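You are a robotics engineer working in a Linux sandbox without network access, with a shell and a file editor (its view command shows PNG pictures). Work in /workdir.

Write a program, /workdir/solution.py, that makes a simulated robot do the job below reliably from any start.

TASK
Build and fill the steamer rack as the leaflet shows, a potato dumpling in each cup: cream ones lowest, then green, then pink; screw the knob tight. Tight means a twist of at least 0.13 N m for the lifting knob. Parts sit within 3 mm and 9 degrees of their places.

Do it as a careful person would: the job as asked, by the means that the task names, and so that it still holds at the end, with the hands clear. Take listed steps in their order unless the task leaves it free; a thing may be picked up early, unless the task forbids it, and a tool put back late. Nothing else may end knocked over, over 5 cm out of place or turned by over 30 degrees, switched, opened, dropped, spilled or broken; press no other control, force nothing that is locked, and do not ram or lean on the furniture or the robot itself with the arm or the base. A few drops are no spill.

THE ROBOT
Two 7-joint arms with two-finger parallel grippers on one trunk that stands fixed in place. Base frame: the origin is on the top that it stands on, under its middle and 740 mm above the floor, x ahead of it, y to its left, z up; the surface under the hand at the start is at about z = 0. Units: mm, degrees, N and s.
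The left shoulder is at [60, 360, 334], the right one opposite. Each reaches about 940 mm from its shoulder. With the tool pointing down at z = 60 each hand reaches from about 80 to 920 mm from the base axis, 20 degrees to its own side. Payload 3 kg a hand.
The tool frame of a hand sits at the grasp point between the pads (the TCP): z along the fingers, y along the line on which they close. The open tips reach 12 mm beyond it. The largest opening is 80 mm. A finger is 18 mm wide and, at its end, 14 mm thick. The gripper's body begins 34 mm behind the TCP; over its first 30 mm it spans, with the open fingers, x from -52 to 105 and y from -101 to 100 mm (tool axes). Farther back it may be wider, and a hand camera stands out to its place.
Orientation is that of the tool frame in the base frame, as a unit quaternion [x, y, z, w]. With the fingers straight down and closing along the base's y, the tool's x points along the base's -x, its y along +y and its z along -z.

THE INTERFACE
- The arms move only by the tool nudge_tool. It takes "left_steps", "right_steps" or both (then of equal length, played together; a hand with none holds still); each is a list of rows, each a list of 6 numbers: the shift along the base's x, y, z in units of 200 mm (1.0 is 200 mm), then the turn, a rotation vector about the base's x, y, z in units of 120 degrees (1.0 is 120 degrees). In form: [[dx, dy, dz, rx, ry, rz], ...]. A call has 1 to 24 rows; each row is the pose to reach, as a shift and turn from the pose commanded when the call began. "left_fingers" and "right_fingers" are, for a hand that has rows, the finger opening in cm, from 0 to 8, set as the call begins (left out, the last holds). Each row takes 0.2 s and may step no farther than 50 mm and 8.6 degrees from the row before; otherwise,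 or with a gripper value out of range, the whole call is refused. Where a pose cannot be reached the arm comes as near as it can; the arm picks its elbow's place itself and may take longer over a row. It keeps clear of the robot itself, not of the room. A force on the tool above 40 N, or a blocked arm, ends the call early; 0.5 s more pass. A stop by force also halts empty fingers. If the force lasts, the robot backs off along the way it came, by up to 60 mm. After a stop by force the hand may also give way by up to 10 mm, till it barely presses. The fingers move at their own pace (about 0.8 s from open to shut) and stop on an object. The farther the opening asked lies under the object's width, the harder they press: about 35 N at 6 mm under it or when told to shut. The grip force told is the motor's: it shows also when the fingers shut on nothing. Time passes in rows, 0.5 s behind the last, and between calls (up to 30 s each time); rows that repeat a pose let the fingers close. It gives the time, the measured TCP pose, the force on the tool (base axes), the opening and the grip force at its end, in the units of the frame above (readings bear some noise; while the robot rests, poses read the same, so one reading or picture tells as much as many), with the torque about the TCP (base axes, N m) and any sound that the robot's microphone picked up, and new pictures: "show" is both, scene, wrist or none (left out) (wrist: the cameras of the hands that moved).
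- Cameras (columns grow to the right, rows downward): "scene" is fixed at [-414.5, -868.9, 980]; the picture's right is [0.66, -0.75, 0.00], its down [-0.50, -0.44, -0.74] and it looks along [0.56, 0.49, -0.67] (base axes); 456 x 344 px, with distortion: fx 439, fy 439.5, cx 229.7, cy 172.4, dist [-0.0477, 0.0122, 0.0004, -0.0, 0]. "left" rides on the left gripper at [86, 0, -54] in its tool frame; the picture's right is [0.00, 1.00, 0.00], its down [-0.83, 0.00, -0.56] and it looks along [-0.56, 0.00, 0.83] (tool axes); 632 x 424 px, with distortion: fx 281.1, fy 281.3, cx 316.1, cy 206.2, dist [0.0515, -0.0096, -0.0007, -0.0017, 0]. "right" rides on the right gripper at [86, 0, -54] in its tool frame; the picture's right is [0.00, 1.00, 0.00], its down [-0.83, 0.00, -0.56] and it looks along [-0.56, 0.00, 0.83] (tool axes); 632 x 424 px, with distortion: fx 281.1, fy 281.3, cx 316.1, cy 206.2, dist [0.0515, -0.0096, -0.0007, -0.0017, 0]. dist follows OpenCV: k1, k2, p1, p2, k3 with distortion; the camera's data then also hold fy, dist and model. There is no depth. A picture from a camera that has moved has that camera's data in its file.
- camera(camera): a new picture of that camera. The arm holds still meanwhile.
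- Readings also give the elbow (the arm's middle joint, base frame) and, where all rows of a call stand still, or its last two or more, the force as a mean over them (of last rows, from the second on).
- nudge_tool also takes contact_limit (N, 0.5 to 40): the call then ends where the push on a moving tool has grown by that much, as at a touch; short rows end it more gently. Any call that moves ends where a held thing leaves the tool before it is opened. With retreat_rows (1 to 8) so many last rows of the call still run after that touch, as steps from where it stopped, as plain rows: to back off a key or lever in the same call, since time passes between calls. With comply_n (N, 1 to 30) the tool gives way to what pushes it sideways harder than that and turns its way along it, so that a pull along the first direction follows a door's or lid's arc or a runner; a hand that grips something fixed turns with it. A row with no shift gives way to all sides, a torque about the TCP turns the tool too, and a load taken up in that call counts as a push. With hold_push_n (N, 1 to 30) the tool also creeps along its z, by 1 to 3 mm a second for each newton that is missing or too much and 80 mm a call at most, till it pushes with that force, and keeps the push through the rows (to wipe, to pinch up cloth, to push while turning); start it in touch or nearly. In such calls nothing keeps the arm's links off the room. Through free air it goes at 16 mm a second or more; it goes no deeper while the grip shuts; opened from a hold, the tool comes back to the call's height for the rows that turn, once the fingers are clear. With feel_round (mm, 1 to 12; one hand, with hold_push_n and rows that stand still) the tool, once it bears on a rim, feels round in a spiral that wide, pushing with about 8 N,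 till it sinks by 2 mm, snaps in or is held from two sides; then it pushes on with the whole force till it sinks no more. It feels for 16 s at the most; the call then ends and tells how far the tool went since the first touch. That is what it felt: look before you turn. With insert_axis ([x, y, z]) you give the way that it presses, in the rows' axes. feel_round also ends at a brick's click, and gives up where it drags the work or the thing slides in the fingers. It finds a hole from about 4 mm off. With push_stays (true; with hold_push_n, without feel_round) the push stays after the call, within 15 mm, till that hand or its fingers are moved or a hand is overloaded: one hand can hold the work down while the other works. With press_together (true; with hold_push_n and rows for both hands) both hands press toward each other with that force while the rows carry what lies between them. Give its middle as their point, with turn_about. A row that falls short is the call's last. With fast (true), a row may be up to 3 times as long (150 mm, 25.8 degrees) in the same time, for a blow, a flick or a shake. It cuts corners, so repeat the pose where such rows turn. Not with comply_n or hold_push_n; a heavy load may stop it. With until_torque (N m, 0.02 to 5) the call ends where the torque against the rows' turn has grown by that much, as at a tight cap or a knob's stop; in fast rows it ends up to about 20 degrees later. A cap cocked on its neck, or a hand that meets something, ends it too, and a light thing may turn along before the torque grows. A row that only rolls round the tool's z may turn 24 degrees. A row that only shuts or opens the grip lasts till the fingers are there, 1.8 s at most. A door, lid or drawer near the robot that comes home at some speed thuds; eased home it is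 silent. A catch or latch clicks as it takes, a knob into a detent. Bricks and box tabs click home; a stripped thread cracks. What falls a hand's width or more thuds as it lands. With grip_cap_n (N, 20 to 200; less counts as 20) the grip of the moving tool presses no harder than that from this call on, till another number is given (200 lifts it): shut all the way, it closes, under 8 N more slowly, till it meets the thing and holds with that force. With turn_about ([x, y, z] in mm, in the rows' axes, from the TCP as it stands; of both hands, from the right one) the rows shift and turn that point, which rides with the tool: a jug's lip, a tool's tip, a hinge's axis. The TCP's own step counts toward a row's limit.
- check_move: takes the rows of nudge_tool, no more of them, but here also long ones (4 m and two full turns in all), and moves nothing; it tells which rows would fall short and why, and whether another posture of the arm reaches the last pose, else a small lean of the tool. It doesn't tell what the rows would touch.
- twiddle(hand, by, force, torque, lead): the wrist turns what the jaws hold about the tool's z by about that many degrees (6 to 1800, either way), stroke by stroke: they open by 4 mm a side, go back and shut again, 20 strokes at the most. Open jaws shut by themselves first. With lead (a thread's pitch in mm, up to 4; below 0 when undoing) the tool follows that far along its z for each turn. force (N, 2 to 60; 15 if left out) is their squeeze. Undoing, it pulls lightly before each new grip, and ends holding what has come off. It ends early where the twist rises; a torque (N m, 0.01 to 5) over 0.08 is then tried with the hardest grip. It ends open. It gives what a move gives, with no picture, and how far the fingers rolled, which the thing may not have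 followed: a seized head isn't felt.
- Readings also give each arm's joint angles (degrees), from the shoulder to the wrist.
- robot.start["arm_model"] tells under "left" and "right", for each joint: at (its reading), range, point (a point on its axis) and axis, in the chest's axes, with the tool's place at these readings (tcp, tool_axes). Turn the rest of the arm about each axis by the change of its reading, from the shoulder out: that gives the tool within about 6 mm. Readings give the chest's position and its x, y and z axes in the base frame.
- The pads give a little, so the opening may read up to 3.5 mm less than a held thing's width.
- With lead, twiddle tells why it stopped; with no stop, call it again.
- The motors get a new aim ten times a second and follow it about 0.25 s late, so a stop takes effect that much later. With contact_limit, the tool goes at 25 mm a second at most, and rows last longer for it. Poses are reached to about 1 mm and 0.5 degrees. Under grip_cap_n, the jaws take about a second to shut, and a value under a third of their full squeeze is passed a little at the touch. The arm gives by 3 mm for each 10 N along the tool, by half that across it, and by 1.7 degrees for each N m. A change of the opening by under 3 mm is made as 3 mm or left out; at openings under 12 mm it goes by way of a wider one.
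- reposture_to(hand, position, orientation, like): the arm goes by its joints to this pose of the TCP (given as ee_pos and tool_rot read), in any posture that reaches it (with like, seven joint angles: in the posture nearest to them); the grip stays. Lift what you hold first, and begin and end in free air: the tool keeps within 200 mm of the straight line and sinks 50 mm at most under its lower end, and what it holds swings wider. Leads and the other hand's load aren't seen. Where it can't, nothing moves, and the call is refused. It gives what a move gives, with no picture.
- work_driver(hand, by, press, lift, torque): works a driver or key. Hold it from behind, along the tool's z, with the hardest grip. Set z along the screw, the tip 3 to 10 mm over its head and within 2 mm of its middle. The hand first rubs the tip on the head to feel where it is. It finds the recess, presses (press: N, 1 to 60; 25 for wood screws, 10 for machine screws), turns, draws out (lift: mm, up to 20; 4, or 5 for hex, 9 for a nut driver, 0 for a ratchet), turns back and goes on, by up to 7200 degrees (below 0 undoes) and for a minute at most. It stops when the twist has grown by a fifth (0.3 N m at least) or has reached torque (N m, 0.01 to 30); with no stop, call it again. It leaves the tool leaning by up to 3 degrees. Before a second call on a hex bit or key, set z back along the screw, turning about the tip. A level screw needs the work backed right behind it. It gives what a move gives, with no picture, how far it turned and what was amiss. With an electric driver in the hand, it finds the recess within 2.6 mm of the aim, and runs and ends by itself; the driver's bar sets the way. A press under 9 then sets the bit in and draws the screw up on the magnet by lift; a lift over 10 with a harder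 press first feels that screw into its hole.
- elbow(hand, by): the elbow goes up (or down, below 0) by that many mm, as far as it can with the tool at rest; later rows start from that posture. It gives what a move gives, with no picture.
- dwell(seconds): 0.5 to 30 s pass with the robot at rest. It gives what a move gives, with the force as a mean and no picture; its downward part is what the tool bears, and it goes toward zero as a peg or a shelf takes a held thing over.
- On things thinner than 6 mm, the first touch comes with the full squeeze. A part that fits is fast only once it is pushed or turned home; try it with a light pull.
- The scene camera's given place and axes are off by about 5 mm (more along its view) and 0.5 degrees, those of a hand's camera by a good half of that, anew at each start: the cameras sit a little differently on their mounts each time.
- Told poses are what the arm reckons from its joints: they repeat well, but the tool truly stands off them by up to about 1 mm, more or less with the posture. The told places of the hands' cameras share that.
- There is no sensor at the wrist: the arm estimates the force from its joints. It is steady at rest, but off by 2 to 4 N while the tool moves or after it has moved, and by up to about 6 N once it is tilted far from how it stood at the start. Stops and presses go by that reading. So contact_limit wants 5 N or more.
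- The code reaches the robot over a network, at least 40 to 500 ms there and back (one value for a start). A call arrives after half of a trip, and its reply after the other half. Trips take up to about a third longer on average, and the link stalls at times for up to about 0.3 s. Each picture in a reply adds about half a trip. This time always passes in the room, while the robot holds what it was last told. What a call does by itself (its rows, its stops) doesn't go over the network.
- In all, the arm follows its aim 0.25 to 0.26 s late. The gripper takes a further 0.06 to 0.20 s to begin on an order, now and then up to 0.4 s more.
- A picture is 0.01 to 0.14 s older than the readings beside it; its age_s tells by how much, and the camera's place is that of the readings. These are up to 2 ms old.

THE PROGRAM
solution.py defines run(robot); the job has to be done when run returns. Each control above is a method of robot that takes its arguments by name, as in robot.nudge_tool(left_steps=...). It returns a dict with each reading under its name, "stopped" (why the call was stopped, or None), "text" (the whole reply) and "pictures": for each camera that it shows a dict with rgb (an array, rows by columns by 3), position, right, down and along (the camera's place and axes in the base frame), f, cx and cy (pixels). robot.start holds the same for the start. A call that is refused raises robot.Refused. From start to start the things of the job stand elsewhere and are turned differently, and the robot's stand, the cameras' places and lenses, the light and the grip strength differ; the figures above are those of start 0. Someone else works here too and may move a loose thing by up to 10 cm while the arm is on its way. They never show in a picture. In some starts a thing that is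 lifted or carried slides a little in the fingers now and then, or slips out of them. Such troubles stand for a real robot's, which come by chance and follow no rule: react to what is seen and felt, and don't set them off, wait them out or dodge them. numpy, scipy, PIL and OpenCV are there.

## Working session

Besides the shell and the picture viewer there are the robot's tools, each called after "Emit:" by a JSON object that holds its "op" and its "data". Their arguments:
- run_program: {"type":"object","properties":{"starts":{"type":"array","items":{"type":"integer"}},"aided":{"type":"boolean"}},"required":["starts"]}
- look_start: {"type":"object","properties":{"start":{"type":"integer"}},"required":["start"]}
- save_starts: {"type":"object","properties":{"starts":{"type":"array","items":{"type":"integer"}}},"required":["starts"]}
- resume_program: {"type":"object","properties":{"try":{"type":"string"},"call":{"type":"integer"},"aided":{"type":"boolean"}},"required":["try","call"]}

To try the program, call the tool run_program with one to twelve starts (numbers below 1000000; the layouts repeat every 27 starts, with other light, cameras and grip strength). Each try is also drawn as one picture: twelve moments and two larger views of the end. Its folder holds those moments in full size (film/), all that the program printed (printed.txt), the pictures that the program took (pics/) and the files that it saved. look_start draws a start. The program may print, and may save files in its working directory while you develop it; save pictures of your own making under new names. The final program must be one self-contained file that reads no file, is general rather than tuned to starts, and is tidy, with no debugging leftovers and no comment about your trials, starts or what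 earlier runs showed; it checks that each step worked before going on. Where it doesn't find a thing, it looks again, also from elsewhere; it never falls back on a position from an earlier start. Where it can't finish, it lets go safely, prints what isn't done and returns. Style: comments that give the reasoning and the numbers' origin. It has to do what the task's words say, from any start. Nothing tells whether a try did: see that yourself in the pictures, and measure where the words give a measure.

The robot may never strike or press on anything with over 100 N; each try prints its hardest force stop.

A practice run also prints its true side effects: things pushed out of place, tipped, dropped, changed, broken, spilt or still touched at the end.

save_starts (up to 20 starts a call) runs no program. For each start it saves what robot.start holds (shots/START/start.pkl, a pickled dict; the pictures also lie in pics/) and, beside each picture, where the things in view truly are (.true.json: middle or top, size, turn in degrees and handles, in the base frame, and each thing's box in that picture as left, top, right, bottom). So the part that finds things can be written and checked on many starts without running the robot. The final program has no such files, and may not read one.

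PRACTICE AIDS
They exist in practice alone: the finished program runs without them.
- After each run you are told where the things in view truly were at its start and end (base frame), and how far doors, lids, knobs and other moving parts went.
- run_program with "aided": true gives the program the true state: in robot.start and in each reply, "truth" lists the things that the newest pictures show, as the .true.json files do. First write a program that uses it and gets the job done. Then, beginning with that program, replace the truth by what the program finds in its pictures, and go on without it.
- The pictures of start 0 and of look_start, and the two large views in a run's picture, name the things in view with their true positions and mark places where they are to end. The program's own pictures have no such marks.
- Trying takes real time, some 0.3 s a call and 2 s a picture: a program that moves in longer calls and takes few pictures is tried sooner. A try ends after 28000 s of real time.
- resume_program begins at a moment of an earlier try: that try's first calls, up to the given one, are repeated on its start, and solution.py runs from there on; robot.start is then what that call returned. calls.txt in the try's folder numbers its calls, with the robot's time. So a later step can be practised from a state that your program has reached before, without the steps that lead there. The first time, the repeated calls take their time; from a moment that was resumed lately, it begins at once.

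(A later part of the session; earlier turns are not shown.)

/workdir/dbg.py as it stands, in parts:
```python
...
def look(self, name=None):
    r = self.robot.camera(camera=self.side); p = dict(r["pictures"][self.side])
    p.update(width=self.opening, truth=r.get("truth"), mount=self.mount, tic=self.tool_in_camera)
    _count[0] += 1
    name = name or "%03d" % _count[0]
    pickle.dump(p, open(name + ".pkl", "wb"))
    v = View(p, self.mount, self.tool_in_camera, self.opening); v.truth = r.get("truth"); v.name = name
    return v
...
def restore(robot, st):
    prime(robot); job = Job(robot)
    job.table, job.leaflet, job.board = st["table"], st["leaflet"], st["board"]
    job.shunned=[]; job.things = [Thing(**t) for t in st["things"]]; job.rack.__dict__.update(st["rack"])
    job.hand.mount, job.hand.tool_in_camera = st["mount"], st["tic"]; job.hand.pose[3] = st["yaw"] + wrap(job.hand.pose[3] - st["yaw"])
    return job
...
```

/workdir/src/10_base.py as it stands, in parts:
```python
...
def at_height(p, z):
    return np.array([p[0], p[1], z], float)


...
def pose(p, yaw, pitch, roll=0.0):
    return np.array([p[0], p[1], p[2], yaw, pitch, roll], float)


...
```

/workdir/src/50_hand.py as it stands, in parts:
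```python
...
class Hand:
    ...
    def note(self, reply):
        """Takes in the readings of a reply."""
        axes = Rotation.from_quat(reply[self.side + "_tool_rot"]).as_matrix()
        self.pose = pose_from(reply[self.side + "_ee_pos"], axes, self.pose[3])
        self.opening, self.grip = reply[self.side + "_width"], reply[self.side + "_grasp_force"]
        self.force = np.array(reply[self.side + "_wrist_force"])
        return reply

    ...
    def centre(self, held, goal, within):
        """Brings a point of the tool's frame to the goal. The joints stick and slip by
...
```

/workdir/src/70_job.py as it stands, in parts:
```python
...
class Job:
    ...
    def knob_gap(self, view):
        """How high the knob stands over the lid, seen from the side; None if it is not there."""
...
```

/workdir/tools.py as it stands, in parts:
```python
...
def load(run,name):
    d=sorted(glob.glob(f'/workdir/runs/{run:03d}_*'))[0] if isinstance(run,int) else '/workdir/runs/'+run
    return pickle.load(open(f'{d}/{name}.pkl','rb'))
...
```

```bash
cd /workdir && sed -n 1,330p src/70_job.py
```

```text
# ---------------------------------------------------------------- the job

# For each part: the opening to come down with, the widths that tell a good grip, and grips as
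# pitch, height of the TCP and how far it stays short of the part's axis. The heights put the
# pads' lower corners just above the plate, or as low as the hand's body allows.
GRIPS = {"tray": (34, (22, 27), [(-45, 22.0, 3.0)]),
         "tube": (40, (19, 25), [(-45, 22.0, 4.0), (-38, 23.0, 5.0), (-55, 24.0, 5.5)]),
         "lid": (40, (22, 27), [(-35, 19.5, 0.0), (-25, 19.0, -2.0)]),
         "knob": (52, (29, 38), [(0, 21.0, 0.0)])}
DUMPLING_PITCHES = (-50, -45, -40, -35, -25, -15, 14, 22)
# From this height of the TCP, all that hangs from the hand passes over the post.
OVER_POST = 225.0
# Sweeps over the table, as x, yaw and pitch; the later ones look behind what hid a thing.
SWEEPS = ((390, 0, -38), (470, 30, -40), (300, -25, -45))


def dumpling_in_hand(pitch):
    """A dumpling's middle in the tool's frame: near the pads' lowest corner, since the
    fingers have to stay above the cup's rim."""
    return np.array([np.clip(pitch / 6, -4.5, 4.5), 0, 7.5])


def finger_depth(pitch):
    """How far the fingers reach below the TCP."""
    return 12 * np.cos(np.radians(pitch)) + 9 * abs(np.sin(np.radians(pitch)))


class Job:
    def __init__(self, robot):
        self.robot = robot
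        self.hand = Hand(robot, "right")
        self.table = self.leaflet = None
        self.things, self.board = [], []
        self.rack = Rack()
        # The held part, the pose in which it was taken, and whether it is round the post.
        self.hold, self.taken_at, self.threaded = None, None, False
        self.goal, self.shunned = None, []
        self.troubles, self.rack_in_doubt = 0, False

    def room(self, without=None):
        columns = [c for thing in self.things if thing is not without for c in thing.columns()]
        if self.rack.post is not None:
            columns += self.rack.columns()
            # Someone may have moved the rack by 100 mm.
            columns += [[*self.rack.post[:2], 100 + TRAY_R, POST_TOP]] * self.rack_in_doubt
        return Room(columns + self.board, self.leaflet, self.shunned)

    def travel(self, goal, onward=0.0):
        self.goal = lifted(goal, -onward)
        self.hand.travel(goal, self.room(), self.hold.points() if self.hold else NO_LOAD, onward)

    def loose(self, kind):
        found = [thing for thing in self.things if thing.kind == kind]
        if not found:
            raise Trouble(f"no loose {name_of(kind)} is in sight")
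        return found

    # ------------------------------------------------------------ looking

    def survey(self):
        """Looks over the table from above the post's and the leaflet's reach."""
        hand, views = self.hand, []
        x, yaw, pitch = SWEEPS[max(self.troubles - 1, 0) % len(SWEEPS)]
        if hand.pose[2] < 250 and self.rack.post is None:
            hand.go(lifted(hand.pose, 250 - hand.pose[2]))
        for y in [-430, -130, 170] if hand.pose[1] < -130 else [170, -130, -430]:
            self.travel(hand.aimed_at([x, y, 0], 425, yaw, pitch))
            views.append(hand.look())
        if self.table is None:
            self.table = table_tint(views[1])
        self.take_stock(views)
        return views

    def take_stock(self, views):
        table, rack = self.table, self.rack
        self.leaflet = find_leaflet(views, table) or self.leaflet
        discs = {"tray": (TRAY_R, PLATE), "lid": (LID_R, PLATE), "foot": (FOOT_R, FOOT_RIM)}
        seen = []
        for view in views:
            found = find_discs(view, table, discs)
            found += [("tube", at) for at in find_tubes(view, *below_camera(view, TUBE_H))]
            found += [("knob", at) for at in find_knobs(view, table)]
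            found = [Thing(kind, at_height(at, 0)) for kind, at in found]
            found += [Thing(*dumpling) for dumpling in find_dumplings(view, table)]
            seen += [(view.eye, thing) for thing in found]
        # Of several sightings of one thing, the steepest is the truest.
        seen.sort(key=lambda sighting: apart(sighting[0], sighting[1].at))
        if not rack.parts:
            rack.post = next((thing.at for _, thing in seen if thing.kind == "foot"), rack.post)
        if rack.post is None:
            raise Trouble("the foot is not in sight")
        # What seems to lie behind the leaflet or the rack is printed or sits on them.
        paper, steel = Room([], self.leaflet), Room(rack.columns()[2:], None)
        self.things = []
        for eye, thing in seen:
            sight = np.linspace(thing.at + 15 * UP, eye, 40)
            if (thing.kind != "foot" and paper.gap(thing.at[None], 1)[0] > 0
                    and steel.gap(sight, 1).min() > -3 and apart(thing.at, rack.post) > FOOT_R
                    and all(apart(thing.at, other.at) > 20 for other in self.things)):
                self.things.append(thing)
        self.board += [[*thing.at[:2], 52, BOARD_TOP] for thing in self.things
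                       if thing.at[2] > 0 and all(apart(thing.at, c) > 20 for c in self.board)]

    def calibrate(self):
        """The camera sits some millimetres off its told place; the post allows half of one."""
        hand, views, fits = self.hand, [], []
        tray = max(self.loose("tray"), key=lambda thing: thing.at[0])
        for yaw, pitch in ((-10, -34), (60, -10), (125, -34)):
            self.travel(hand.aimed_at(tray.at, 190, yaw, pitch))
            views.append(hand.look())
            fits.append(fit_tray(views[-1], tray.at, np.eye(3)))
            if fits[-1] is None:
                raise Trouble("the tray's perforations were not found")
        mount, slack = calibrate(views, fits, hand.mount)
        if slack > 0.6:
            raise Trouble("the views of the tray do not agree")
        hand.mount = mount

    def eye_at(self, point, pitch):
        """The best pose with the camera at this point."""
        shift, axes = self.hand.tool_in_camera
        return best_of(poses_for(point, axes.T @ -shift, YAWS, pitch), self.room(),
                       hand_points(self.hand.opening), 0, 20)[0]

    def find_post(self):
        """Measures the post's top from three sides; from straight above it hardly shows."""
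        hand, rack = self.hand, self.rack
        middle = self.eye_at(at_height(rack.post, max(268, rack.seat + 112)), -20)
        views = []
        for way in (-100, 0, 100):
            self.travel(middle + np.r_[28 * heading(middle[3] + way), 0, 0, 0])
            views.append(hand.look())
        post = fit_post(views, rack.post, 20)
        if post is None:
            raise Trouble("the post is not where it was")
        say('   post', post[0] - rack.post, wrap(post[1] - rack.yaw, 90))
        rack.move_to(*post)

    def find_rack(self, view):
        """The middle of the rack's uppermost rim, in a view from above it."""
        found = [at for _, at in find_discs(view, self.table, {"rack": self.rack.rim}, 0.45)
                 if apart(at, self.rack.post) < 130]
        if not found:
            raise Trouble("the rack is not where it was")
        return at_height(found[0], 0)

    def look_down_on_rack(self):
        """A view from straight above the rack, which is followed if it has been moved."""
        rack = self.rack
        for _ in range(3):
            self.travel(self.eye_at(at_height(rack.post, 400), -32))
            view = self.hand.look()
            middle = self.find_rack(view)
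            if apart(middle, rack.post) < 6:
                return view
            rack.post = middle
        raise Trouble("the rack does not keep still")

    # ------------------------------------------------------------ the foot

    def stand_rack(self):
        """Sets the rack where all four cups can be filled. A cup that points at the shoulder
        cannot, so a face of the post has to; and nearer than 340 mm the elbow is at its end."""
        hand, rack = self.hand, self.rack
        out = apart(rack.post, SHOULDER)
        if 340 < out < 420 and abs(wrap(rack.yaw - bearing(rack.post - SHOULDER), 90)) < 10:
            return
        others = Room([c for thing in self.things for c in thing.columns()] + self.board, self.leaflet)
        spots = [at_height(SHOULDER, 0) + out * heading(way)
                 for out in range(345, 410, 10) for way in range(5, 50, 3)]

        def merit(spot):
            there = others.gap(spot[None], 150)[0] - TRAY_R
            on_the_way = others.gap(np.linspace(rack.post, spot, 12)[1:], 150).min() - FOOT_R
            return (min(there, 45) - 20 * max(4 - on_the_way, 0) - apart(spot, rack.post) / 5
                    - abs(apart(spot, SHOULDER) - 370) / 4)

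        spot = max(spots, key=merit)
        turn = wrap(bearing(spot - SHOULDER) - rack.yaw, 90)
        height = max(POST_SHOULDER - 6, rack.seat + 13)
        grip, _ = best_of(poses_for(at_height(rack.post, height), np.zeros(3),
                                    rack.yaw + np.arange(-270, 271, 90), 0),
                          self.room(), HAND_BODY, 45, 8)
        say('   stand', rack.post, spot, turn, merit(spot))
        hand.fingers(40)
        self.travel(lifted(grip, OVER_POST - height), OVER_POST - height)
        if apart(self.find_rack(hand.look()), rack.post) > 6:
            raise Trouble("the rack has been moved")
        hand.go(grip, stride=10, contact_limit=10)
        hand.fingers(0)
        if not 8 < hand.opening < 12:
            raise Trouble("the fingers missed the post")
        # The arm gives by 3 to 5 mm under the rack's weight.
        hand.go(lifted(hand.pose, 10), stride=3)
        hand.go(pose(at_height(spot, hand.pose[2]), grip[3] + turn, 0), stride=8)
        rack.move_to(spot, rack.yaw + turn)
        hand.shift(np.outer([2, 4, 6, 8, 10, 10], -UP))
        hand.fingers(40)
        self.find_post()

    # ------------------------------------------------------------ taking

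    def plan_part(self, things):
        """Of these things, the one that can be taken with the most room, and the grip."""
        opening, _, grips = GRIPS[things[0].kind]
        plans = []
        for thing, (rank, (pitch, height, short)) in product(things, enumerate(grips)):
            # The pads' corners fit only into the gaps between a tray's cups.
            yaws = thing.yaw + np.arange(-270, 361, 90) if thing.kind == "tray" else YAWS
            held = axes_of(pose(UP, 0, pitch)).T @ [-short, 0, -height]
            grip, margin = best_of(poses_for(thing.at, held, yaws, pitch), self.room(thing),
                                   hand_points(opening), 50)
            if margin > 2:
                plans.append((min(margin, 8) - rank - apart(thing.at, self.rack.post) / 200,
                              thing, grip))
        if not plans:
            raise Trouble(f"there is no room to take the {things[0].kind}")
        return max(plans, key=lambda plan: plan[0])[1:]

    def measure(self, view, thing):
        """Corrects a loose thing's place from a close look."""
        found = []
        if thing.kind == "tray":
            fit = fit_tray(view, thing.at, np.eye(3), 2)
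            found = [(fit.origin, fit.yaw)] if fit else []
        elif thing.kind == "lid":
            hole = fit_hole(view, thing.at + LID_TOP * UP)
            found = [hole] if hole else []
        elif thing.kind == "tube":
            top, clearness = fit_rings(view, thing.at + TUBE_H * UP, (TUBE_BORE, TUBE_R), 6)
            say('   rings', top - thing.at, clearness)
            found = [(top, 0.0)] if clearness > 1.5 else []
        elif thing.kind == "knob":
            neck = fit_neck(view, thing.at)
            found = [] if neck is None else [(neck, 0.0)]
        else:
            found = [(at, 0.0) for colour, at in find_dumplings(view, self.table, thing.at[2])
                     if colour == thing.kind]
        found = sorted(found, key=lambda place: apart(place[0], thing.at))
        if not found or apart(found[0][0], thing.at) > 30:
            raise Trouble(f"the {name_of(thing.kind)} is not where it was")
        say('   seen', thing.kind, found[0][0], found[0][0] - thing.at, found[0][1])
        thing.at, thing.yaw = at_height(found[0][0], thing.at[2]), found[0][1]

    def take(self, thing, plan, opening, squeeze, widths):
        """Hovers over the grip that `plan` chooses until a close look agrees with what was
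        known of the thing; then takes the thing and lifts it a little."""
        hand, hover = self.hand, 32
        for _ in range(4):
            grip = plan()
            if abs(hand.opening - opening) > 3:
                hand.fingers(opening)
            self.travel(lifted(grip, hover), hover)
            at, yaw = thing.at, thing.yaw
            self.measure(hand.look(), thing)
            turn = wrap(thing.yaw - yaw, 90) if thing.kind == "tray" else 0.0
            if apart(thing.at, at) < 5 and abs(turn) < 4:
                break
        else:
            raise Trouble(f"the {name_of(thing.kind)} does not keep still")
        grip = pose(thing.at + spin(turn) @ (grip[:3] - at), grip[3] + turn, grip[4])
        hand.go(lifted(grip, 12), stride=8)
        hand.centre(np.zeros(3), grip[:3] + 12 * UP, 0.7)
        if hand.feel_down(hand.pose[2] - grip[2], 8) and hand.pose[2] > grip[2] + 3:
            raise Trouble(f"the fingers met something beside the {name_of(thing.kind)}")
        hand.fingers(squeeze)
        say('   grip', grip, hand.pose[:3] - grip[:3], hand.opening, hand.grip)
        if not widths[0] < hand.opening < widths[1] or hand.grip < 1:
            raise Trouble(f"the fingers missed the {name_of(thing.kind)}")
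        self.things.remove(thing)
        self.hold = Hold(thing, hand.pose[:3], axes_of(hand.pose), thing.at, spin(thing.yaw))
        self.taken_at = hand.pose
        hand.go(lifted(hand.pose, 35), stride=10)
        self.check_hold(hand.look())

    def take_part(self, kind):
        opening, widths, _ = GRIPS[kind]
        thing, _ = self.plan_part(self.loose(kind))
        self.take(thing, lambda: self.plan_part([thing])[1], opening, 0, widths)

    def check_hold(self, view):
        """Measures how the held thing sits in the fingers."""
        thing = self.hold.thing
        at, axes = expected = self.hold.seen_from(view)
        if thing.kind == "tray":
            fit = fit_tray(view, at, axes, 2)
            at, axes = (fit.origin, fit.axes) if fit else (None, None)
        elif thing.kind in COLOURS:
            found = [place for _, place in find_dumplings(view, self.table, at[2])
                     if apart(place, at) < 12]
            at = found[0] if found else None
        elif thing.kind == "knob":
            at = fit_neck(view, at)
        elif thing.kind == "lid":
            top = LID_TOP * axes[:, 2]
            hole, yaw, clearness = fit_square([view], at + top, [(HOLE_HALF, (at + top)[2])], 2.4)
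            say('   square', clearness)
            at = hole - top if clearness > 1.4 else None
            axes = spin(wrap(yaw - bearing(axes[:, 0]), 90)) @ axes
        else:
            top = TUBE_H * axes[:, 2]
            end, clearness = fit_rings(view, at + top, (TUBE_BORE, TUBE_R), 5)
            say('   rings', clearness)
            at = end - top if clearness > 1.5 else None
        if at is None:
            raise Trouble(f"the {name_of(thing.kind)} is not in the fingers as it was")
        say('   in hand', at - expected[0], np.degrees(Rotation.from_matrix(axes @ expected[1].T).as_rotvec()))
        self.hold = Hold(thing, view.tcp, view.tool_axes, at, axes)

    def let_go(self, opening):
        self.hand.fingers(opening)
        self.hold, self.threaded = None, False

    # ------------------------------------------------------------ parts on the post

    def lowest_on_post(self, poses):
        """Of these poses with a part on its seat, the best one, raised as far as it takes
        for the camera to stay above the post; the part slides down the rest by itself."""
        room = self.room()
        for rest in range(0, 60, 3):
            best, margin = best_of(lifted(poses, rest), room, HAND_BODY,
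                                   POST_TOP + 8 - self.rack.seat - rest)
            if margin > 2:
                return best, rest
        raise Trouble("the hand has no room at the post")

    def thread(self, kind):
        """Sets the held part on the post and lowers it."""
        hand, rack = self.hand, self.rack
        yaws = np.arange(0, 360, 10.0) if kind == "tube" else rack.yaw + np.arange(4) * 90
```

```bash
cd /workdir && sed -n 330,650p src/70_job.py; cat dbg.py; cat mk.sh; ls
```

```text
        yaws = np.arange(0, 360, 10.0) if kind == "tube" else rack.yaw + np.arange(4) * 90
        lowest, rest = self.lowest_on_post(self.hold.poses(at_height(rack.post, rack.seat), yaws))
        part_yaw = bearing((axes_of(lowest) @ self.hold.axes)[:, 0])
        say('   lowest', lowest, rest)

        def over(z):
            return self.hold.carry(at_height(rack.post, z), part_yaw, lowest[3])

        def underside():
            return hand.point(self.hold.at)[2]

        self.travel(over(POST_TOP + 8), POST_TOP + 8 - rack.seat - rest)
        self.check_hold(hand.look())
        hand.go(over(POST_TOP + 3), stride=5)
        hand.centre(self.hold.at, at_height(rack.post, POST_TOP + 3), 0.8)
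        if hand.feel_down(POST_TOP - POST_SHOULDER):
            raise Trouble(f"the {kind} met the stud")
        for _ in range(4):
            view = hand.look()
            self.check_hold(view)
            studs = find_studs(view, rack.post, 2.5)
            say('   stud', [s - rack.post for s in studs], hand.point(self.hold.at) - rack.post)
            if not studs:
                raise Trouble("the stud does not show in the hole")
            rack.post = at_height(studs[0], 0)
            hand.centre(self.hold.at, at_height(rack.post, POST_SHOULDER + 3), 0.35)
            # Small circles on the way down let the chamfer guide the part in.
            row = np.arange(1, 24)
            size = 1.4 * np.clip(np.minimum(row, 22 - row) / 2, 0, 1)
            self.threaded = True
            stopped = hand.shift(size[:, None] * heading(60.0 * row)
                                 - np.outer(np.minimum(row / 22, 1) * 9, UP), contact_limit=12)
            self.check_hold(hand.look())
            say('   wiggled', stopped, hand.point(self.hold.at) - rack.post, hand.force)
            if underside() < POST_SHOULDER - 3:
                break
            self.threaded = False
            hand.go(over(POST_SHOULDER + 3), stride=2)
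        else:
            raise Trouble(f"the {kind} catches on the post's shoulder")
        # The post keeps the part level, so from here on the hand only goes down.
        hand.shift(np.outer([1, 1, 1], at_height(rack.post - hand.point(self.hold.at), 0)))
        stopped = hand.follow([lifted(hand.pose, rack.seat + rest + 0.5 - underside())],
                              stride=5, contact_limit=10)
        say('   lowered', stopped, hand.point(self.hold.at) - rack.post, hand.force)

    def is_seated(self, kind):
        """Whether a part of this kind lies on the rack's seat."""
        hand, rack = self.hand, self.rack
        seat = at_height(rack.post, rack.seat)
        if kind == "tray":
            self.travel(self.eye_at(at_height(seat + 20 * heading(rack.yaw), 330), -30))
            fit = fit_tray(hand.look(), seat, spin(rack.yaw), 3)
            if fit:
                say('   seated', fit.origin - seat, wrap(fit.yaw - rack.yaw, 90), fit.tilt)
            if not fit or np.linalg.norm(fit.origin - seat) > 2.5 or fit.tilt > 4:
                return False
            rack.twist, rack.filled = wrap(fit.yaw - rack.yaw, 90), set()
            return True
        way = rack.yaw + 90 * np.round((bearing(seat - SHOULDER) - rack.yaw) / 90)
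        self.travel(hand.aimed_at(seat, 290 - rack.seat / 2, way, 0))
        view = hand.look()
        if kind == "tube":
            return tube_shows(view, seat + TUBE_H * UP, way)
        if kind == "knob":
            return self.knob_gap(view) is not None
        rim, clearness = fit_rings(view, seat + PLATE * UP, (LID_R,), 3)
        say('   lid', rim - seat, clearness)
        return clearness > 1.4 and np.linalg.norm(rim - seat - PLATE * UP) < 4

    def add_part(self, kind):
        if kind != "tube":
            self.find_post()
        self.take_part(kind)
        self.thread(kind)
        self.let_go(GRIPS[kind][0])
        if not self.is_seated(kind):
            raise Trouble(f"the {kind} is not on its seat")
        self.rack.parts.append(kind)

    # ------------------------------------------------------------ dumplings

    def plan_dumpling(self, colour):
        """The next cup, its dumpling, and the poses to take it and to set it down.

        A dumpling stays upright if both poses have the same pitch. The cups on the robot's
        side and the dumplings near its shoulder allow few pitches, so all are matched up."""
        rack, dumplings = self.rack, self.loose(colour)
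        # One that lies astray on the tray is in the way, and so goes first.
        dumplings = [d for d in dumplings if d.at[2] > BOARD_TOP][:1] or dumplings
        room = self.room(dumplings[0] if len(dumplings) == 1 else None)
        grips = {(dumpling, pitch): self.plan_grip(dumpling, pitch)
                 for dumpling in dumplings for pitch in DUMPLING_PITCHES}
        cups, plans = sorted(set(range(4)) - rack.filled), {}
        for cup in cups:
            places = {pitch: best_of(self.over_cup(cup, dumpling_in_hand(pitch), YAWS, pitch), room,
                                     hand_points(46), OVER_POST - rack.floor - 30)
                      for pitch in DUMPLING_PITCHES}
            for dumpling in dumplings:
                options = [(min(here, there, 7) + (here + there) / 20 - abs(lean - pitch) / 4
                            - abs(pitch + 25) / 60 - abs(place[3] - grip[3]) / 300, grip, place)
                           for lean, (place, there) in places.items()
                           for (other, pitch), (grip, here) in grips.items()
                           if other is dumpling and min(here, there) > 1 and abs(lean - pitch) < 30]
                plans[cup, dumpling] = max(options, key=lambda o: o[0], default=(-50, None, None))
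        count = min(len(cups), len(dumplings))
        matches = [list(zip(order, chosen)) for order in permutations(cups, count)
                   for chosen in combinations(dumplings, count)]
        match = max(matches, key=lambda pairs: sum(-np.exp(-plans[pair][0] / 3) for pair in pairs))
        # The easiest goes first: that makes room round the others.
        cup, dumpling = max(match, key=lambda pair: plans[pair][0])
        if plans[cup, dumpling][1] is None:
            raise Trouble("no dumpling can be brought to an empty cup")
        say('   margins', np.array([plans[p][0] for p in match]))
        return cup, dumpling, *plans[cup, dumpling][1:]

    def plan_grip(self, dumpling, pitch):
        poses = poses_for(dumpling.at + DUMPLING_H / 2 * UP, dumpling_in_hand(pitch), YAWS, pitch)
        if dumpling.at[2] > BOARD_TOP:
            poses[:, 2] = self.rack.floor + CUP_TOP + finger_depth(pitch) + 3
        return best_of(poses, self.room(dumpling), hand_points(52), 50)

    def over_cup(self, cup, held, yaws, pitch):
        """Poses with this point of the tool's frame over the cup's middle and the fingertips
        12 mm above its rim."""
        poses = poses_for(self.rack.cups()[cup], held, yaws, pitch)
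        poses[:, 2] = self.rack.floor + CUP_TOP + finger_depth(pitch) + 12
        return poses

    def in_cups(self, view):
        """The cups in which a dumpling of the right colour sits, and the dumplings astray."""
        rack, filled, astray = self.rack, set(), []
        for colour, at in find_dumplings(view, self.table, rack.floor + DOT_Z):
            misses = [apart(at, cup) for cup in rack.cups()]
            say('   cup', colour, min(misses)) if min(misses) < 40 else None
            if colour == rack.colour and min(misses) < 4.5:
                filled.add(int(np.argmin(misses)))
            elif colour == rack.colour and apart(at, rack.post) < TRAY_R:
                astray.append(Thing(colour, at))
        return filled, astray

    def count_cups(self, view):
        self.rack.filled, astray = self.in_cups(view)
        self.things = [thing for thing in self.things if thing.at[2] <= BOARD_TOP] + astray

    def add_dumpling(self, colour):
        hand, rack = self.hand, self.rack
        cup, dumpling, grip, place = self.plan_dumpling(colour)
        say('   plan', cup, dumpling.at, grip, place)
        # A dumpling is 38 mm wide or more and pushes back with 0.8 N for each mm; 7 N dent it.
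        self.take(dumpling, lambda: self.plan_grip(dumpling, grip[4])[0], 52, 34.5, (33, 40))
        self.travel(lifted(place, OVER_POST - place[2]), OVER_POST - place[2])
        view = hand.look()
        self.check_hold(view)
        say('   rack', self.find_rack(view) - rack.post)
        if apart(self.find_rack(view), rack.post) > 5:
            raise Trouble("the rack has been moved")
        hand.go(place, stride=20)
        self.check_hold(hand.look())
        middle = self.hold.at + DUMPLING_H / 2 * self.hold.axes[:, 2]
        place = self.over_cup(cup, middle, [place[3]], place[4])[0]
        hand.centre(np.zeros(3), place[:3] - 4 * UP, 0.6)
        hand.shift(np.outer([2, 4, 6, 6, 6], -UP))
        self.let_go(46)
        hand.go(lifted(hand.pose, 45), stride=15)
        if cup not in self.in_cups(hand.look())[0]:
            raise Trouble("the dumpling is not in its cup")
        rack.filled.add(cup)
        if len(rack.filled) == 4:
            self.count_cups(self.look_down_on_rack())
            if len(rack.filled) < 4:
                raise Trouble("a cup is empty again")

    # ------------------------------------------------------------ the knob

    def knob_gap(self, view):
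        """How high the knob stands over the lid, seen from the side; None if it is not there."""
        seat = at_height(self.rack.post, POST_SHOULDER)
        neck = fit_neck(view, seat + 4 * UP)
        if neck is None:
            return None
        # Its neck is on the post's axis, so the line of sight to its near edge tells its height.
        outwards = heading(bearing(view.eye - seat))
        edge = neck + NECK_R * outwards
        slope = (view.eye - edge)[2] / ((view.eye - edge) @ outwards)
        say('   gap', 4 - slope * ((neck - seat) @ outwards), neck - seat)
        return 4 - slope * ((neck - seat) @ outwards)

    def add_knob(self):
        """Sets the knob on the stud, which enters it by 7 mm before the thread begins."""
        hand, rack = self.hand, self.rack
        self.take_part("knob")
        above = at_height(rack.post, POST_TOP + 8)
        self.travel(best_of(self.hold.poses(above, np.arange(0, 360, 10.0)), self.room(),
                            HAND_BODY, 20)[0], 16)
        hand.centre(self.hold.at, above - 5 * UP, 0.4)
        if not hand.feel_down(14):
            raise Trouble("the knob did not meet the stud")
        say('   knob', hand.point(self.hold.at) - rack.post)
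        if hand.point(self.hold.at)[2] > POST_TOP - 5:
            hand.nudge([hand.pose] * 3, hold_push_n=6, feel_round=4)
            say('   felt', hand.point(self.hold.at) - rack.post)
        if hand.point(self.hold.at)[2] > POST_TOP - 5:
            raise Trouble("the knob does not go over the stud")
        self.let_go(GRIPS["knob"][0])
        rack.parts.append("knob")

    def tighten(self):
        """Screws the knob down, with the hand's axis on the post's so as not to drag the rack."""
        hand, rack = self.hand, self.rack
        yaw = bearing(rack.post - SHOULDER) + 30
        for _ in range(6):
            if apart(hand.pose, rack.post) > 8 or hand.pose[2] > POST_TOP + KNOB_H:
                hand.fingers(GRIPS["knob"][0])
                self.travel(pose(at_height(rack.post, POST_TOP + KNOB_H + 25), yaw, 0), 40)
                hand.go(pose(at_height(rack.post, POST_SHOULDER + 25), yaw, 0), stride=8,
                        contact_limit=8)
            gap = self.knob_gap(hand.look())
            if gap is None:
                raise Trouble("the knob is not on the stud")
            grip = at_height(rack.post, POST_SHOULDER + gap + 21)
            hand.go(pose(grip, yaw, 0))
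            hand.centre(np.zeros(3), grip, 0.4)
            reply = hand.note(self.robot.twiddle(hand=hand.side, by=1080, force=20, torque=0.2,
                                                 lead=THREAD_PITCH))
            say('   twiddled', hand.pose - np.r_[rack.post, 0, 0, 0], reply["stopped"], reply["text"].split("chest axes")[1][60:400], {k: 0 for k in reply if not k.startswith(("left", "right"))})
            if reply["stopped"] or reply.get("fingers rolled", 1080) < 1070:
                self.knob_gap(hand.look())
                rack.tight = True
                return
        raise Trouble("the knob does not come tight")

    # ------------------------------------------------------------ the whole

    def prepare(self):
        # The left hand starts over the work; it is not needed and waits beside the table.
        Hand(self.robot, "left").go(pose([380, 480, 500], 0, 0)) if self.table is None else None
        views = self.survey()
        self.calibrate()
        for view in views:
            view.remount(self.hand.mount)
        self.take_stock(views)
        self.find_post()

    def step(self):
        kind = self.rack.next
        if kind in COLOURS:
            self.add_dumpling(kind)
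        elif kind == "knob":
            self.add_knob()
        elif kind == "twist":
            self.tighten()
        else:
            if kind == "tray":
                self.stand_rack()
            self.add_part(kind)

    def free_hand(self):
        """Puts what the hand still holds back where it came from; a part that is round
        the post would jam if pulled, and is left to slide down."""
        hand = self.hand
        if self.hold and not self.threaded and hand.grip > 1 and hand.opening > 5:
            self.travel(lifted(self.taken_at, 20), 20)
            hand.feel_down(19.5)
            self.things.append(self.hold.thing)
        if self.hold or hand.grip > 1:
            self.let_go(max(hand.opening + 12, 34))

    def recover(self):
        """Frees the hand and looks at everything anew."""
        rack = self.rack
        self.shunned += [] if self.goal is None else [self.goal]
        self.rack_in_doubt = True
        self.free_hand()
        view = self.look_down_on_rack()
        self.rack_in_doubt = False
        self.survey()
        if "knob" not in rack.parts:
            self.find_post()
        if rack.parts and "lid" not in rack.parts:
            self.count_cups(view)
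        # A part that left the fingers over the post may have found its seat all the same.
        if rack.next in STACK and self.is_seated(rack.next):
            rack.parts.append(rack.next)

    def work(self):
        """Does step after step; gives up after six troubles in a row."""
        ready = False
        while self.rack.next and self.troubles < 6:
            try:
                if not ready:
                    self.prepare()
                    ready = True
                elif self.troubles:
                    self.recover()
                self.goal = None
                mark(self)
                if self.rack.next:
                    self.step()
                self.troubles = 0
            except (Trouble, self.robot.Refused) as trouble:
                print("Looking again:", trouble)
                mark(self)
                self.troubles += 1

    def withdraw(self):
        try:
            self.free_hand()
            self.travel(self.eye_at(at_height(self.rack.post, 420), -20))
        except (Trouble, self.robot.Refused):
            self.hand.follow([lifted(self.hand.pose, 100)], opening=80)


def run(robot):
    job = Job(robot)
    job.work()
    job.withdraw()
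    if job.rack.next:
        print("Not done: everything from the", name_of(job.rack.next), "on.")

# ---- development only
import pickle
np.set_printoptions(suppress=True, precision=2, linewidth=200)
_look = Hand.look
_count = [0]
def look(self, name=None):
    r = self.robot.camera(camera=self.side); p = dict(r["pictures"][self.side])
    p.update(width=self.opening, truth=r.get("truth"), mount=self.mount, tic=self.tool_in_camera)
    _count[0] += 1
    name = name or "%03d" % _count[0]
    pickle.dump(p, open(name + ".pkl", "wb"))
    v = View(p, self.mount, self.tool_in_camera, self.opening); v.truth = r.get("truth"); v.name = name
    return v
Hand.look = look
def sh(H, tag): print(tag, H.pose, "F", H.force, "w", H.opening, H.grip)
def truth(v, k): return [t for t in v.truth if k in t["name"]]
def tr(v, *ks):
    for k in ks:
        for t in truth(v, k): print("     T", t["name"], t["centre"], t["yaw"], t["tilt"])
def prime(robot):
    s = dict(robot.dwell(seconds=0.5)); p = robot.camera(camera="right")["pictures"]["right"]
    s["pictures"] = dict(right=p, left=p); robot.start = s
class Counted:
    def __init__(s, robot): s._r = robot; s.n = 0; s.start = robot.start; s.Refused = robot.Refused
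    def __getattr__(s, k):
        f = getattr(s._r, k)
        def g(**a):
            s.n += 1; return f(**a)
        return g
def keep(job, k, n):
    import copy
    st = dict(table=job.table, leaflet=job.leaflet, board=job.board, things=[t.__dict__ for t in job.things], rack=job.rack.__dict__, mount=job.hand.mount, tic=job.hand.tool_in_camera, yaw=job.hand.pose[3])
    pickle.dump(st, open("state%02d.pkl" % k, "wb"))
def restore(robot, st):
    prime(robot); job = Job(robot)
    job.table, job.leaflet, job.board = st["table"], st["leaflet"], st["board"]
    job.shunned=[]; job.things = [Thing(**t) for t in st["things"]]; job.rack.__dict__.update(st["rack"])
    job.hand.mount, job.hand.tool_in_camera = st["mount"], st["tic"]; job.hand.pose[3] = st["yaw"] + wrap(job.hand.pose[3] - st["yaw"])
    return job
def say(*a): print(*[np.round(x,2) if isinstance(x,(float,np.floating)) else {k:round(float(v),1) for k,v in x.items()} if isinstance(x,dict) else x for x in a])
import time
_k=[0]
def mark(job):
    keep(job,_k[0],0); print('#',_k[0],job.rack.next,'call',job.robot.n,'pic',_count[0],'cpu',int(time.process_time())); _k[0]+=1
_run=run
def run(robot): _run(Counted(robot))
#!/bin/bash
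# mk.sh [extra files]: solution.py = src + extras
cd /workdir; python - "$@" <<'PY'
import glob,sys
parts=[open(f).read().rstrip('\n')+'\n' for f in sorted(glob.glob('src/[0-9]*.py'))+sys.argv[1:]]
open('solution.py','w').write('\n\n'.join(parts))
PY
python -m py_compile solution.py
__pycache__
cal5.pkl
dbg.py
dev.py
ex1.py
ex10.py
ex11.py
ex2.py
ex3.py
ex4.py
ex5.py
ex6.py
ex7.py
ex8.py
ex9.py
ex_res.py
fit1.py
fit2.py
kin.py
lay.py
lib0.py
mk.sh
pics
res.sh
runs
shots
solution.py
src
start0
t1.py
t2.py
t3.py
t4.py
t5.py
t6.py
t7.py
tools.py
v
```

```bash
cd /workdir; ls runs; cat dev.py lay.py; grep -rl "rolled" runs/*/printed.txt
```

```text
003_start0
004_start0
005_start1
006_start1
007_start29
007_start34
007_start39
007_start44
007_start49
008_start1
008_start29
008_start44
009_start1
010_start1
011_start1
012_start1
013_start29
014_start29
015_start29
016_start29
017_start29
018_start29
019_start29
020_start29
021_start29
022_start29
023_start29
import glob, pickle, os, sys
from tools import load, save, plane
exec(''.join(open(f).read() for f in sorted(glob.glob('/workdir/src/[0-9]*.py'))))
np.set_printoptions(suppress=True,precision=2,linewidth=170)
_s=pickle.load(open('/workdir/shots/0/start.pkl','rb')); _p=_s['pictures']['right']; _A=camera_axes(_p)
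TIC=(_A.T@(np.array(_s['right_ee_pos'])-_p['position']),_A.T@Rotation.from_quat(_s['right_tool_rot']).as_matrix())
def V(run,name,mount=np.zeros(6)):
    p=load(run,name); v=View(p,mount,TIC,p['width']); v.rgb=p['rgb']; v.truth=p.get('truth'); v.pic=p; return v
R7=['007_start%d'%s for s in (29,34,39,44,49)]
def u8(a,lo,hi): return (np.clip((np.nan_to_num(a)-lo)/(hi-lo),0,1)*255).astype(np.uint8)
def W(run,name):
    p=load(run,name); v=View(p,p['mount'],p['tic'],p['width']); v.rgb=p['rgb']; v.truth=p.get('truth'); v.pic=p; return v
from PIL import Image
def show(ims,name='a',cols=2):
    ims=[i if i.ndim==3 else np.dstack([i]*3) for i in ims]
    h=max(i.shape[0] for i in ims); w=max(i.shape[1] for i in ims)
    ims=[np.pad(i,((0,h-i.shape[0]),(0,w-i.shape[1]),(0,0))) for i in ims]
    while len(ims)%cols: ims.append(np.zeros_like(ims[0]))
    Image.fromarray(np.vstack([np.hstack(ims[k:k+cols]) for k in range(0,len(ims),cols)])).save('/workdir/v/%s.png'%name)
def crop(v,p,half=60,z=3):
    c=v.project(p); M=np.array([[z,0,-z*(c[0]-half)],[0,z,-z*(c[1]-half)]],float)
    return cv2.warpAffine(v.rgb,M,(2*half*z,2*half*z),flags=cv2.INTER_CUBIC)
say=print
from dev import *
import json
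KIND={'plain':'cream','spinach':'green','beet':'pink'}
def layout(s):
    T=[]
    for f in glob.glob('/workdir/shots/%d/**/*.true.json'%s,recursive=True):
        d=json.load(open(f)); d=d if isinstance(d,list) else d.get('things',d)
        for t in d:
            c=np.array(t.get('centre',t.get('middle')),float)
            if all(np.linalg.norm(c-o[1])>3 for o in T): T.append((t['name'],c,t.get('yaw',0)))
    return T
def things(s):
    out=[]; foot=None
    for n,c,y in layout(s):
        if 'dumpling' in n: out.append(Thing(KIND[n.split()[0]],at_height(c,10)))
        elif 'tray' in n: out.append(Thing('tray',at_height(c,0),y))
        elif 'tube' in n: out.append(Thing('tube',at_height(c,0)))
        elif 'foot' in n: foot=(at_height(c,0),y)
        elif 'knob' in n: out.append(Thing('knob',at_height(c,0)))
        elif 'lid' in n or 'cover' in n: out.append(Thing('lid',at_height(c,0),y))
    return out,foot
if __name__=='__main__':
  job=Job.__new__(Job); job.leaflet=(np.array([590.,-190,0]),heading(0.),215)
  for s in range(27):
    job.things,foot=things(s); job.rack=Rack(); job.rack.move_to(*foot)
    job.board=[[*t.at[:2],52,10] for t in job.things if t.at[2]>0]
    D=[t for t in job.things if t.at[2]>0]; d=min(D,key=lambda t:apart(t.at,SHOULDER))
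    U=[t for t in job.things if t.kind=='tube']
    print(s,len(D),len(U),foot[0][:2],round(apart(foot[0],SHOULDER)),round(wrap(foot[1]-bearing(foot[0]-SHOULDER),90)),'near',d.at[:2],np.array([job.plan_grip(d,p)[1] for p in (-55,-45,-35,-25,-15,14,22,30)]).round(0).astype(int),[ (int(apart(u.at,SHOULDER)),[int(best_of(poses_for(u.at,axes_of(pose(UP,0,p)).T@[-sh,0,-h],YAWS,p),job.room(u),hand_points(40),60)[1]) for p,h,sh in TUBE_GRIPS]) for u in sorted(U,key=lambda t:apart(t.at,SHOULDER))[:1]])
runs/023_start29/printed.txt
```

```bash
cd /workdir && cat runs/023_start29/printed.txt | cut -c1-700; cat runs/023_start29/calls.txt | tail -30; ls runs/023_start29; cat ex11.py
```

```text
   post [-1.23 -0.17  0.  ] -5.49
   seen knob [ 508.41 -350.55   27.  ] [ 0.24 -0.   27.  ] 0.0
   grip [ 508.41 -350.55   21.     30.      0.      0.  ] [ 0.59 -0.15  0.9 ] 34.5 24.9
   rings [-3.69 -2.63  1.3 ] 1.77
   in hand [0. 0. 0.] [0. 0. 0.]
[ 349.09 -232.51  216.9    49.8    -0.14   -0.08]
over [ -0.36   0.13 192.2 ] 49.694586258552874 [-0.7 -0.9  1.2] 34.5 24.9 None None
True
down [ -0.06   0.43 188.5 ] 49.694586258552874 [-0.5 -0.4  0.7] 34.5 24.8 None None
felt [ -2.8   -0.39 181.5 ] 49.69374745887902 [-1.  -1.1  2. ] 34.5 25.3 [0.23, -0.11, -0.02] 
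tw [ -1.89  -0.22 180.2 ] 48.66507209639988 [-1.8  0.7  0.2] 52.7 0.1 [-0.03, -0.12, 0.07] 
     T steamer foot [347.0, -233.0, 94.0] -96.0 0
tw [ -1.28  -0.86 177.3 ] 47.792859365846 [-2.7 -0.1  1.1] 52.8 0.2 [0.0, -0.2, -0.25] 
     T steamer foot [347.0, -234.0, 94.0] -97.0 0
tw [ -1.56  -2.33 176.  ] 47.17050282666261 [-1.2 -1.1 -0.2] 53.7 0.1 [0.37, 0.06, -0.14] 
     T steamer foot [347.0, -234.0, 94.0] -98.0 0
t: 224.7
left_ee_pos: [379.8, 480.0, 499.7]
left_tool_rot: [0.0, 1.0, -0.001, 0.0]
left_wrist_force: [0.0, 1.3, -0.2]
left_mean force: [0.02, 1.34, -0.22]
left_moment: [-0.27, 0.08, 0.01]
left_width: 80.0
left_grasp_force: 0.0
left_joint angles: [7.9, -41.5, -19.1, 129.3, -12.4, 90.6, -6.7]
left_elbow: [-86.1, 407.9, 621.9]
right_ee_pos: [347.2, -234.3, 197.9]
right_tool_rot: [-0.4, 0.916, -0.016, 0.001]
right_wrist_force: [-1.2, -1.1, -0.2]
right_mean force: [-1.1, -1.11, 0.02]
right_moment: [0.37, 0.06, -0.14]
right_width: 53.7
right_grasp_force: 0.1
right_joint angles: [14.2, -29.6, 12.2, 169.9, 6.7, 39.2, -27.6]
right_elbow: [-27.9, -364.0, 648.9]
chest position: [0.0, 0.1, 334.2]
chest axes: [[1.0, 0.0, 0.0], [0.0, 1.0, 0.0], [0.0, 0.0, 1.0]]
fingers rolled: 720.0
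strokes: 6
21 34.5 s nudge_tool
22 34.6 s camera
23 34.9 s check_move
24 36.5 s nudge_tool
25 36.7 s camera
26 39.0 s nudge_tool
27 39.2 s check_move
28 42.2 s nudge_tool
29 42.4 s camera
30 44.2 s nudge_tool
31 46.3 s nudge_tool
32 47.8 s nudge_tool
33 49.6 s nudge_tool
34 49.8 s camera
35 50.2 s check_move
36 54.5 s nudge_tool
37 54.6 s camera
38 56.0 s nudge_tool
39 57.3 s nudge_tool
40 58.5 s nudge_tool
41 60.2 s nudge_tool
42 60.4 s camera
43 65.5 s nudge_tool
44 65.7 s camera
45 117.3 s twiddle
46 117.4 s camera
47 170.8 s twiddle
48 171.0 s camera
49 224.7 s twiddle
50 224.8 s camera
001.pkl
002.pkl
003.pkl
004.pkl
005.pkl
006.pkl
007.pkl
008.pkl
009.pkl
010.pkl
011.pkl
calls.txt
film
film.png
pics
printed.txt
solution.py
def run(robot):
    job=restore(robot,pickle.load(open('/workdir/runs/018_start29/state01.pkl','rb'))); H=job.hand
    job.find_post(); r=job.rack
    job.take_part('knob')
    q,_=best_of(job.hold.poses(at_height(r.post,POST_TOP+6),np.arange(0,360,10.)),job.room(),HAND_BODY,20); print(q)
    job.travel(q); H.look(); H.centre(job.hold.at,at_height(r.post,POST_TOP+3),0.4)
    def st(tag,rep=None):
        print(tag,H.point(job.hold.at)-r.post,H.pose[3],H.force,H.opening,H.grip,rep and rep['right_moment'],rep and rep['text'].split('t:')[0][:420])
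    st('over'); print(H.feel_down(12)); st('down'); H.look()
    rep=H.note(robot.nudge_tool(right_steps=[[0]*6]*3,hold_push_n=6,feel_round=3)); st('felt',rep); H.look()
    for k in range(3):
        rep=H.note(robot.twiddle(hand='right',by=720,force=20,torque=0.2,lead=0.8)); st('tw',rep); v=H.look(); tr(v,'knob','foot')
    print(rep['text'][:1500])
```

```bash
cd /workdir && cat > ex12.py <<'E'
def run(robot):
    job=restore(robot,pickle.load(open('/workdir/runs/018_start29/state01.pkl','rb'))); H=job.hand
    r=job.rack; r.post=np.array([348.76,-231.97,0.])
    import json
    for k in range(3):
        print('gap',job.knob_gap(H.look()))
        H.centre(np.zeros(3),at_height(r.post,H.pose[2]),0.4)
        rep=H.note(robot.twiddle(hand='right',by=1080,force=20,torque=0.2,lead=1.0))
        print(H.pose,H.opening,{k:v for k,v in rep.items() if not k.startswith(('left','right_j','chest','text'))})
        print(rep['text'].split('chest axes')[1][50:], '|||', rep['text'].split('t:')[0])
    print('gap',job.knob_gap(H.look()))
E
./mk.sh dbg.py ex12.py
```

```text
(no output)
```

Emit:
{"op": "resume_program", "data": {"try": "023_start29", "call": 49}}

```text
start 29: the program ran to its end; ended at 423 s after 21 calls; force stops 0; side effects: none; picture: runs/024_start29/film.png
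truly, at the start (base frame, mm): steamer foot middle [348.0, -232.0, 94.0], turned -95.0 degrees; plain dumpling middle [224.0, -610.0, 25.0], turned -89.0 degrees; plain dumpling middle [368.0, -606.0, 25.0], turned -89.0 degrees; plain dumpling middle [296.0, -608.0, 25.0], turned -89.0 degrees; plain dumpling middle [221.0, -474.0, 25.0], turned -89.0 degrees; steamer tray middle [244.0, -24.0, 9.0], turned -81.0 degrees; spacer tube middle [181.0, -142.0, 14.0], turned -81.0 degrees; spinach dumpling middle [366.0, -538.0, 25.0], turned -89.0 degrees; spinach dumpling middle [363.0, -402.0, 25.0], turned -89.0 degrees; spinach dumpling middle [223.0, -542.0, 25.0], turned -89.0 degrees; spinach dumpling middle [295.0, -540.0, 25.0], turned -89.0 degrees; steamer tray middle [449.0, -19.0, 9.0], turned -103.0 degrees; spacer tube middle [225.0, -168.0, 14.0], turned -110.0 degrees; beet dumpling middle [293.0, -472.0, 25.0], turned -89.0 degrees; beet dumpling middle [365.0, -470.0, 25.0], turned -89.0 degrees; beet dumpling middle [220.0, -406.0, 25.0], turned -89.0 degrees
truly, at the end (base frame, mm): steamer foot middle [343.0, -221.0, 94.0], turned 108.0 degrees; plain dumpling middle [224.0, -610.0, 25.0], turned -89.0 degrees; plain dumpling middle [368.0, -606.0, 25.0], turned -89.0 degrees; plain dumpling middle [296.0, -608.0, 25.0], turned -89.0 degrees; plain dumpling middle [221.0, -474.0, 25.0], turned -89.0 degrees; steamer tray middle [244.0, -24.0, 9.0], turned -81.0 degrees; spacer tube middle [181.0, -142.0, 14.0], turned -81.0 degrees; spinach dumpling middle [366.0, -538.0, 25.0], turned -89.0 degrees; spinach dumpling middle [363.0, -402.0, 25.0], turned -89.0 degrees; spinach dumpling middle [223.0, -542.0, 25.0], turned -89.0 degrees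; spinach dumpling middle [295.0, -540.0, 25.0], turned -89.0 degrees; steamer tray middle [449.0, -19.0, 9.0], turned -103.0 degrees; spacer tube middle [225.0, -168.0, 14.0], turned -110.0 degrees; beet dumpling middle [293.0, -472.0, 25.0], turned -89.0 degrees; beet dumpling middle [365.0, -470.0, 25.0], turned -89.0 degrees; beet dumpling middle [220.0, -406.0, 25.0], turned -89.0 degrees
gap None
[ 344.6  -233.4   193.2    99.96   -2.02   -0.8 ] 53.0 {'stopped': None, 't': 315.2, 'right_ee_pos': [344.6, -233.4, 193.2], 'right_tool_rot': [0.766, -0.643, 0.018, 0.006], 'right_wrist_force': [-2.5, -0.1, 1.7], 'right_mean force': [-2.62, -0.41, 1.07], 'right_moment': [-0.1, -0.35, 0.03], 'right_width': 53.0, 'right_grasp_force': 0.0, 'right_elbow': [-9.2, -401.0, 651.1], 'fingers rolled': 540.0, 'strokes': 9, 'pictures': {}}
0]]
fingers rolled: 540.0
strokes: 9 ||| 
   gap 3.85 [-4.82 -0.79  4.  ]
gap 3.854281823574653
[ 339.   -220.9   195.5   -25.63    1.75   -1.48] 55.1 {'stopped': None, 't': 406.4, 'right_ee_pos': [339.0, -220.9, 195.5], 'right_tool_rot': [0.222, 0.975, -0.016, 0.012], 'right_wrist_force': [-3.7, -0.1, 1.6], 'right_mean force': [-3.5, 0.24, 0.34], 'right_moment': [0.0, -0.31, -0.22], 'right_width': 55.1, 'right_grasp_force': 0.0, 'right_elbow': [-38.8, -342.1, 644.9], 'fingers rolled': 442.0, 'strokes': 11, 'pictures': {}}
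0]]
fingers rolled: 442.0
strokes: 11 ||| 
gap None
[ 351.2  -229.6   194.7   -48.91    1.97   -0.74] 53.2 {'stopped': 'the twist at the wrist rose to the torque asked for', 't': 422.3, 'right_ee_pos': [351.2, -229.6, 194.7], 'right_tool_rot': [0.414, 0.91, -0.013, 0.013], 'right_wrist_force': [-2.7, 0.2, 2.0], 'right_mean force': [-3.03, 0.43, 1.95], 'right_moment': [-0.02, -0.31, -0.1], 'right_width': 53.2, 'right_grasp_force': 0.1, 'right_elbow': [-32.9, -327.1, 644.9], 'fingers rolled': 21.0, 'strokes': 2, 'pictures': {}}
0]]
fingers rolled: 21.0
strokes: 2
stopped: the twist at the wrist rose to the torque asked for ||| 
gap None
```

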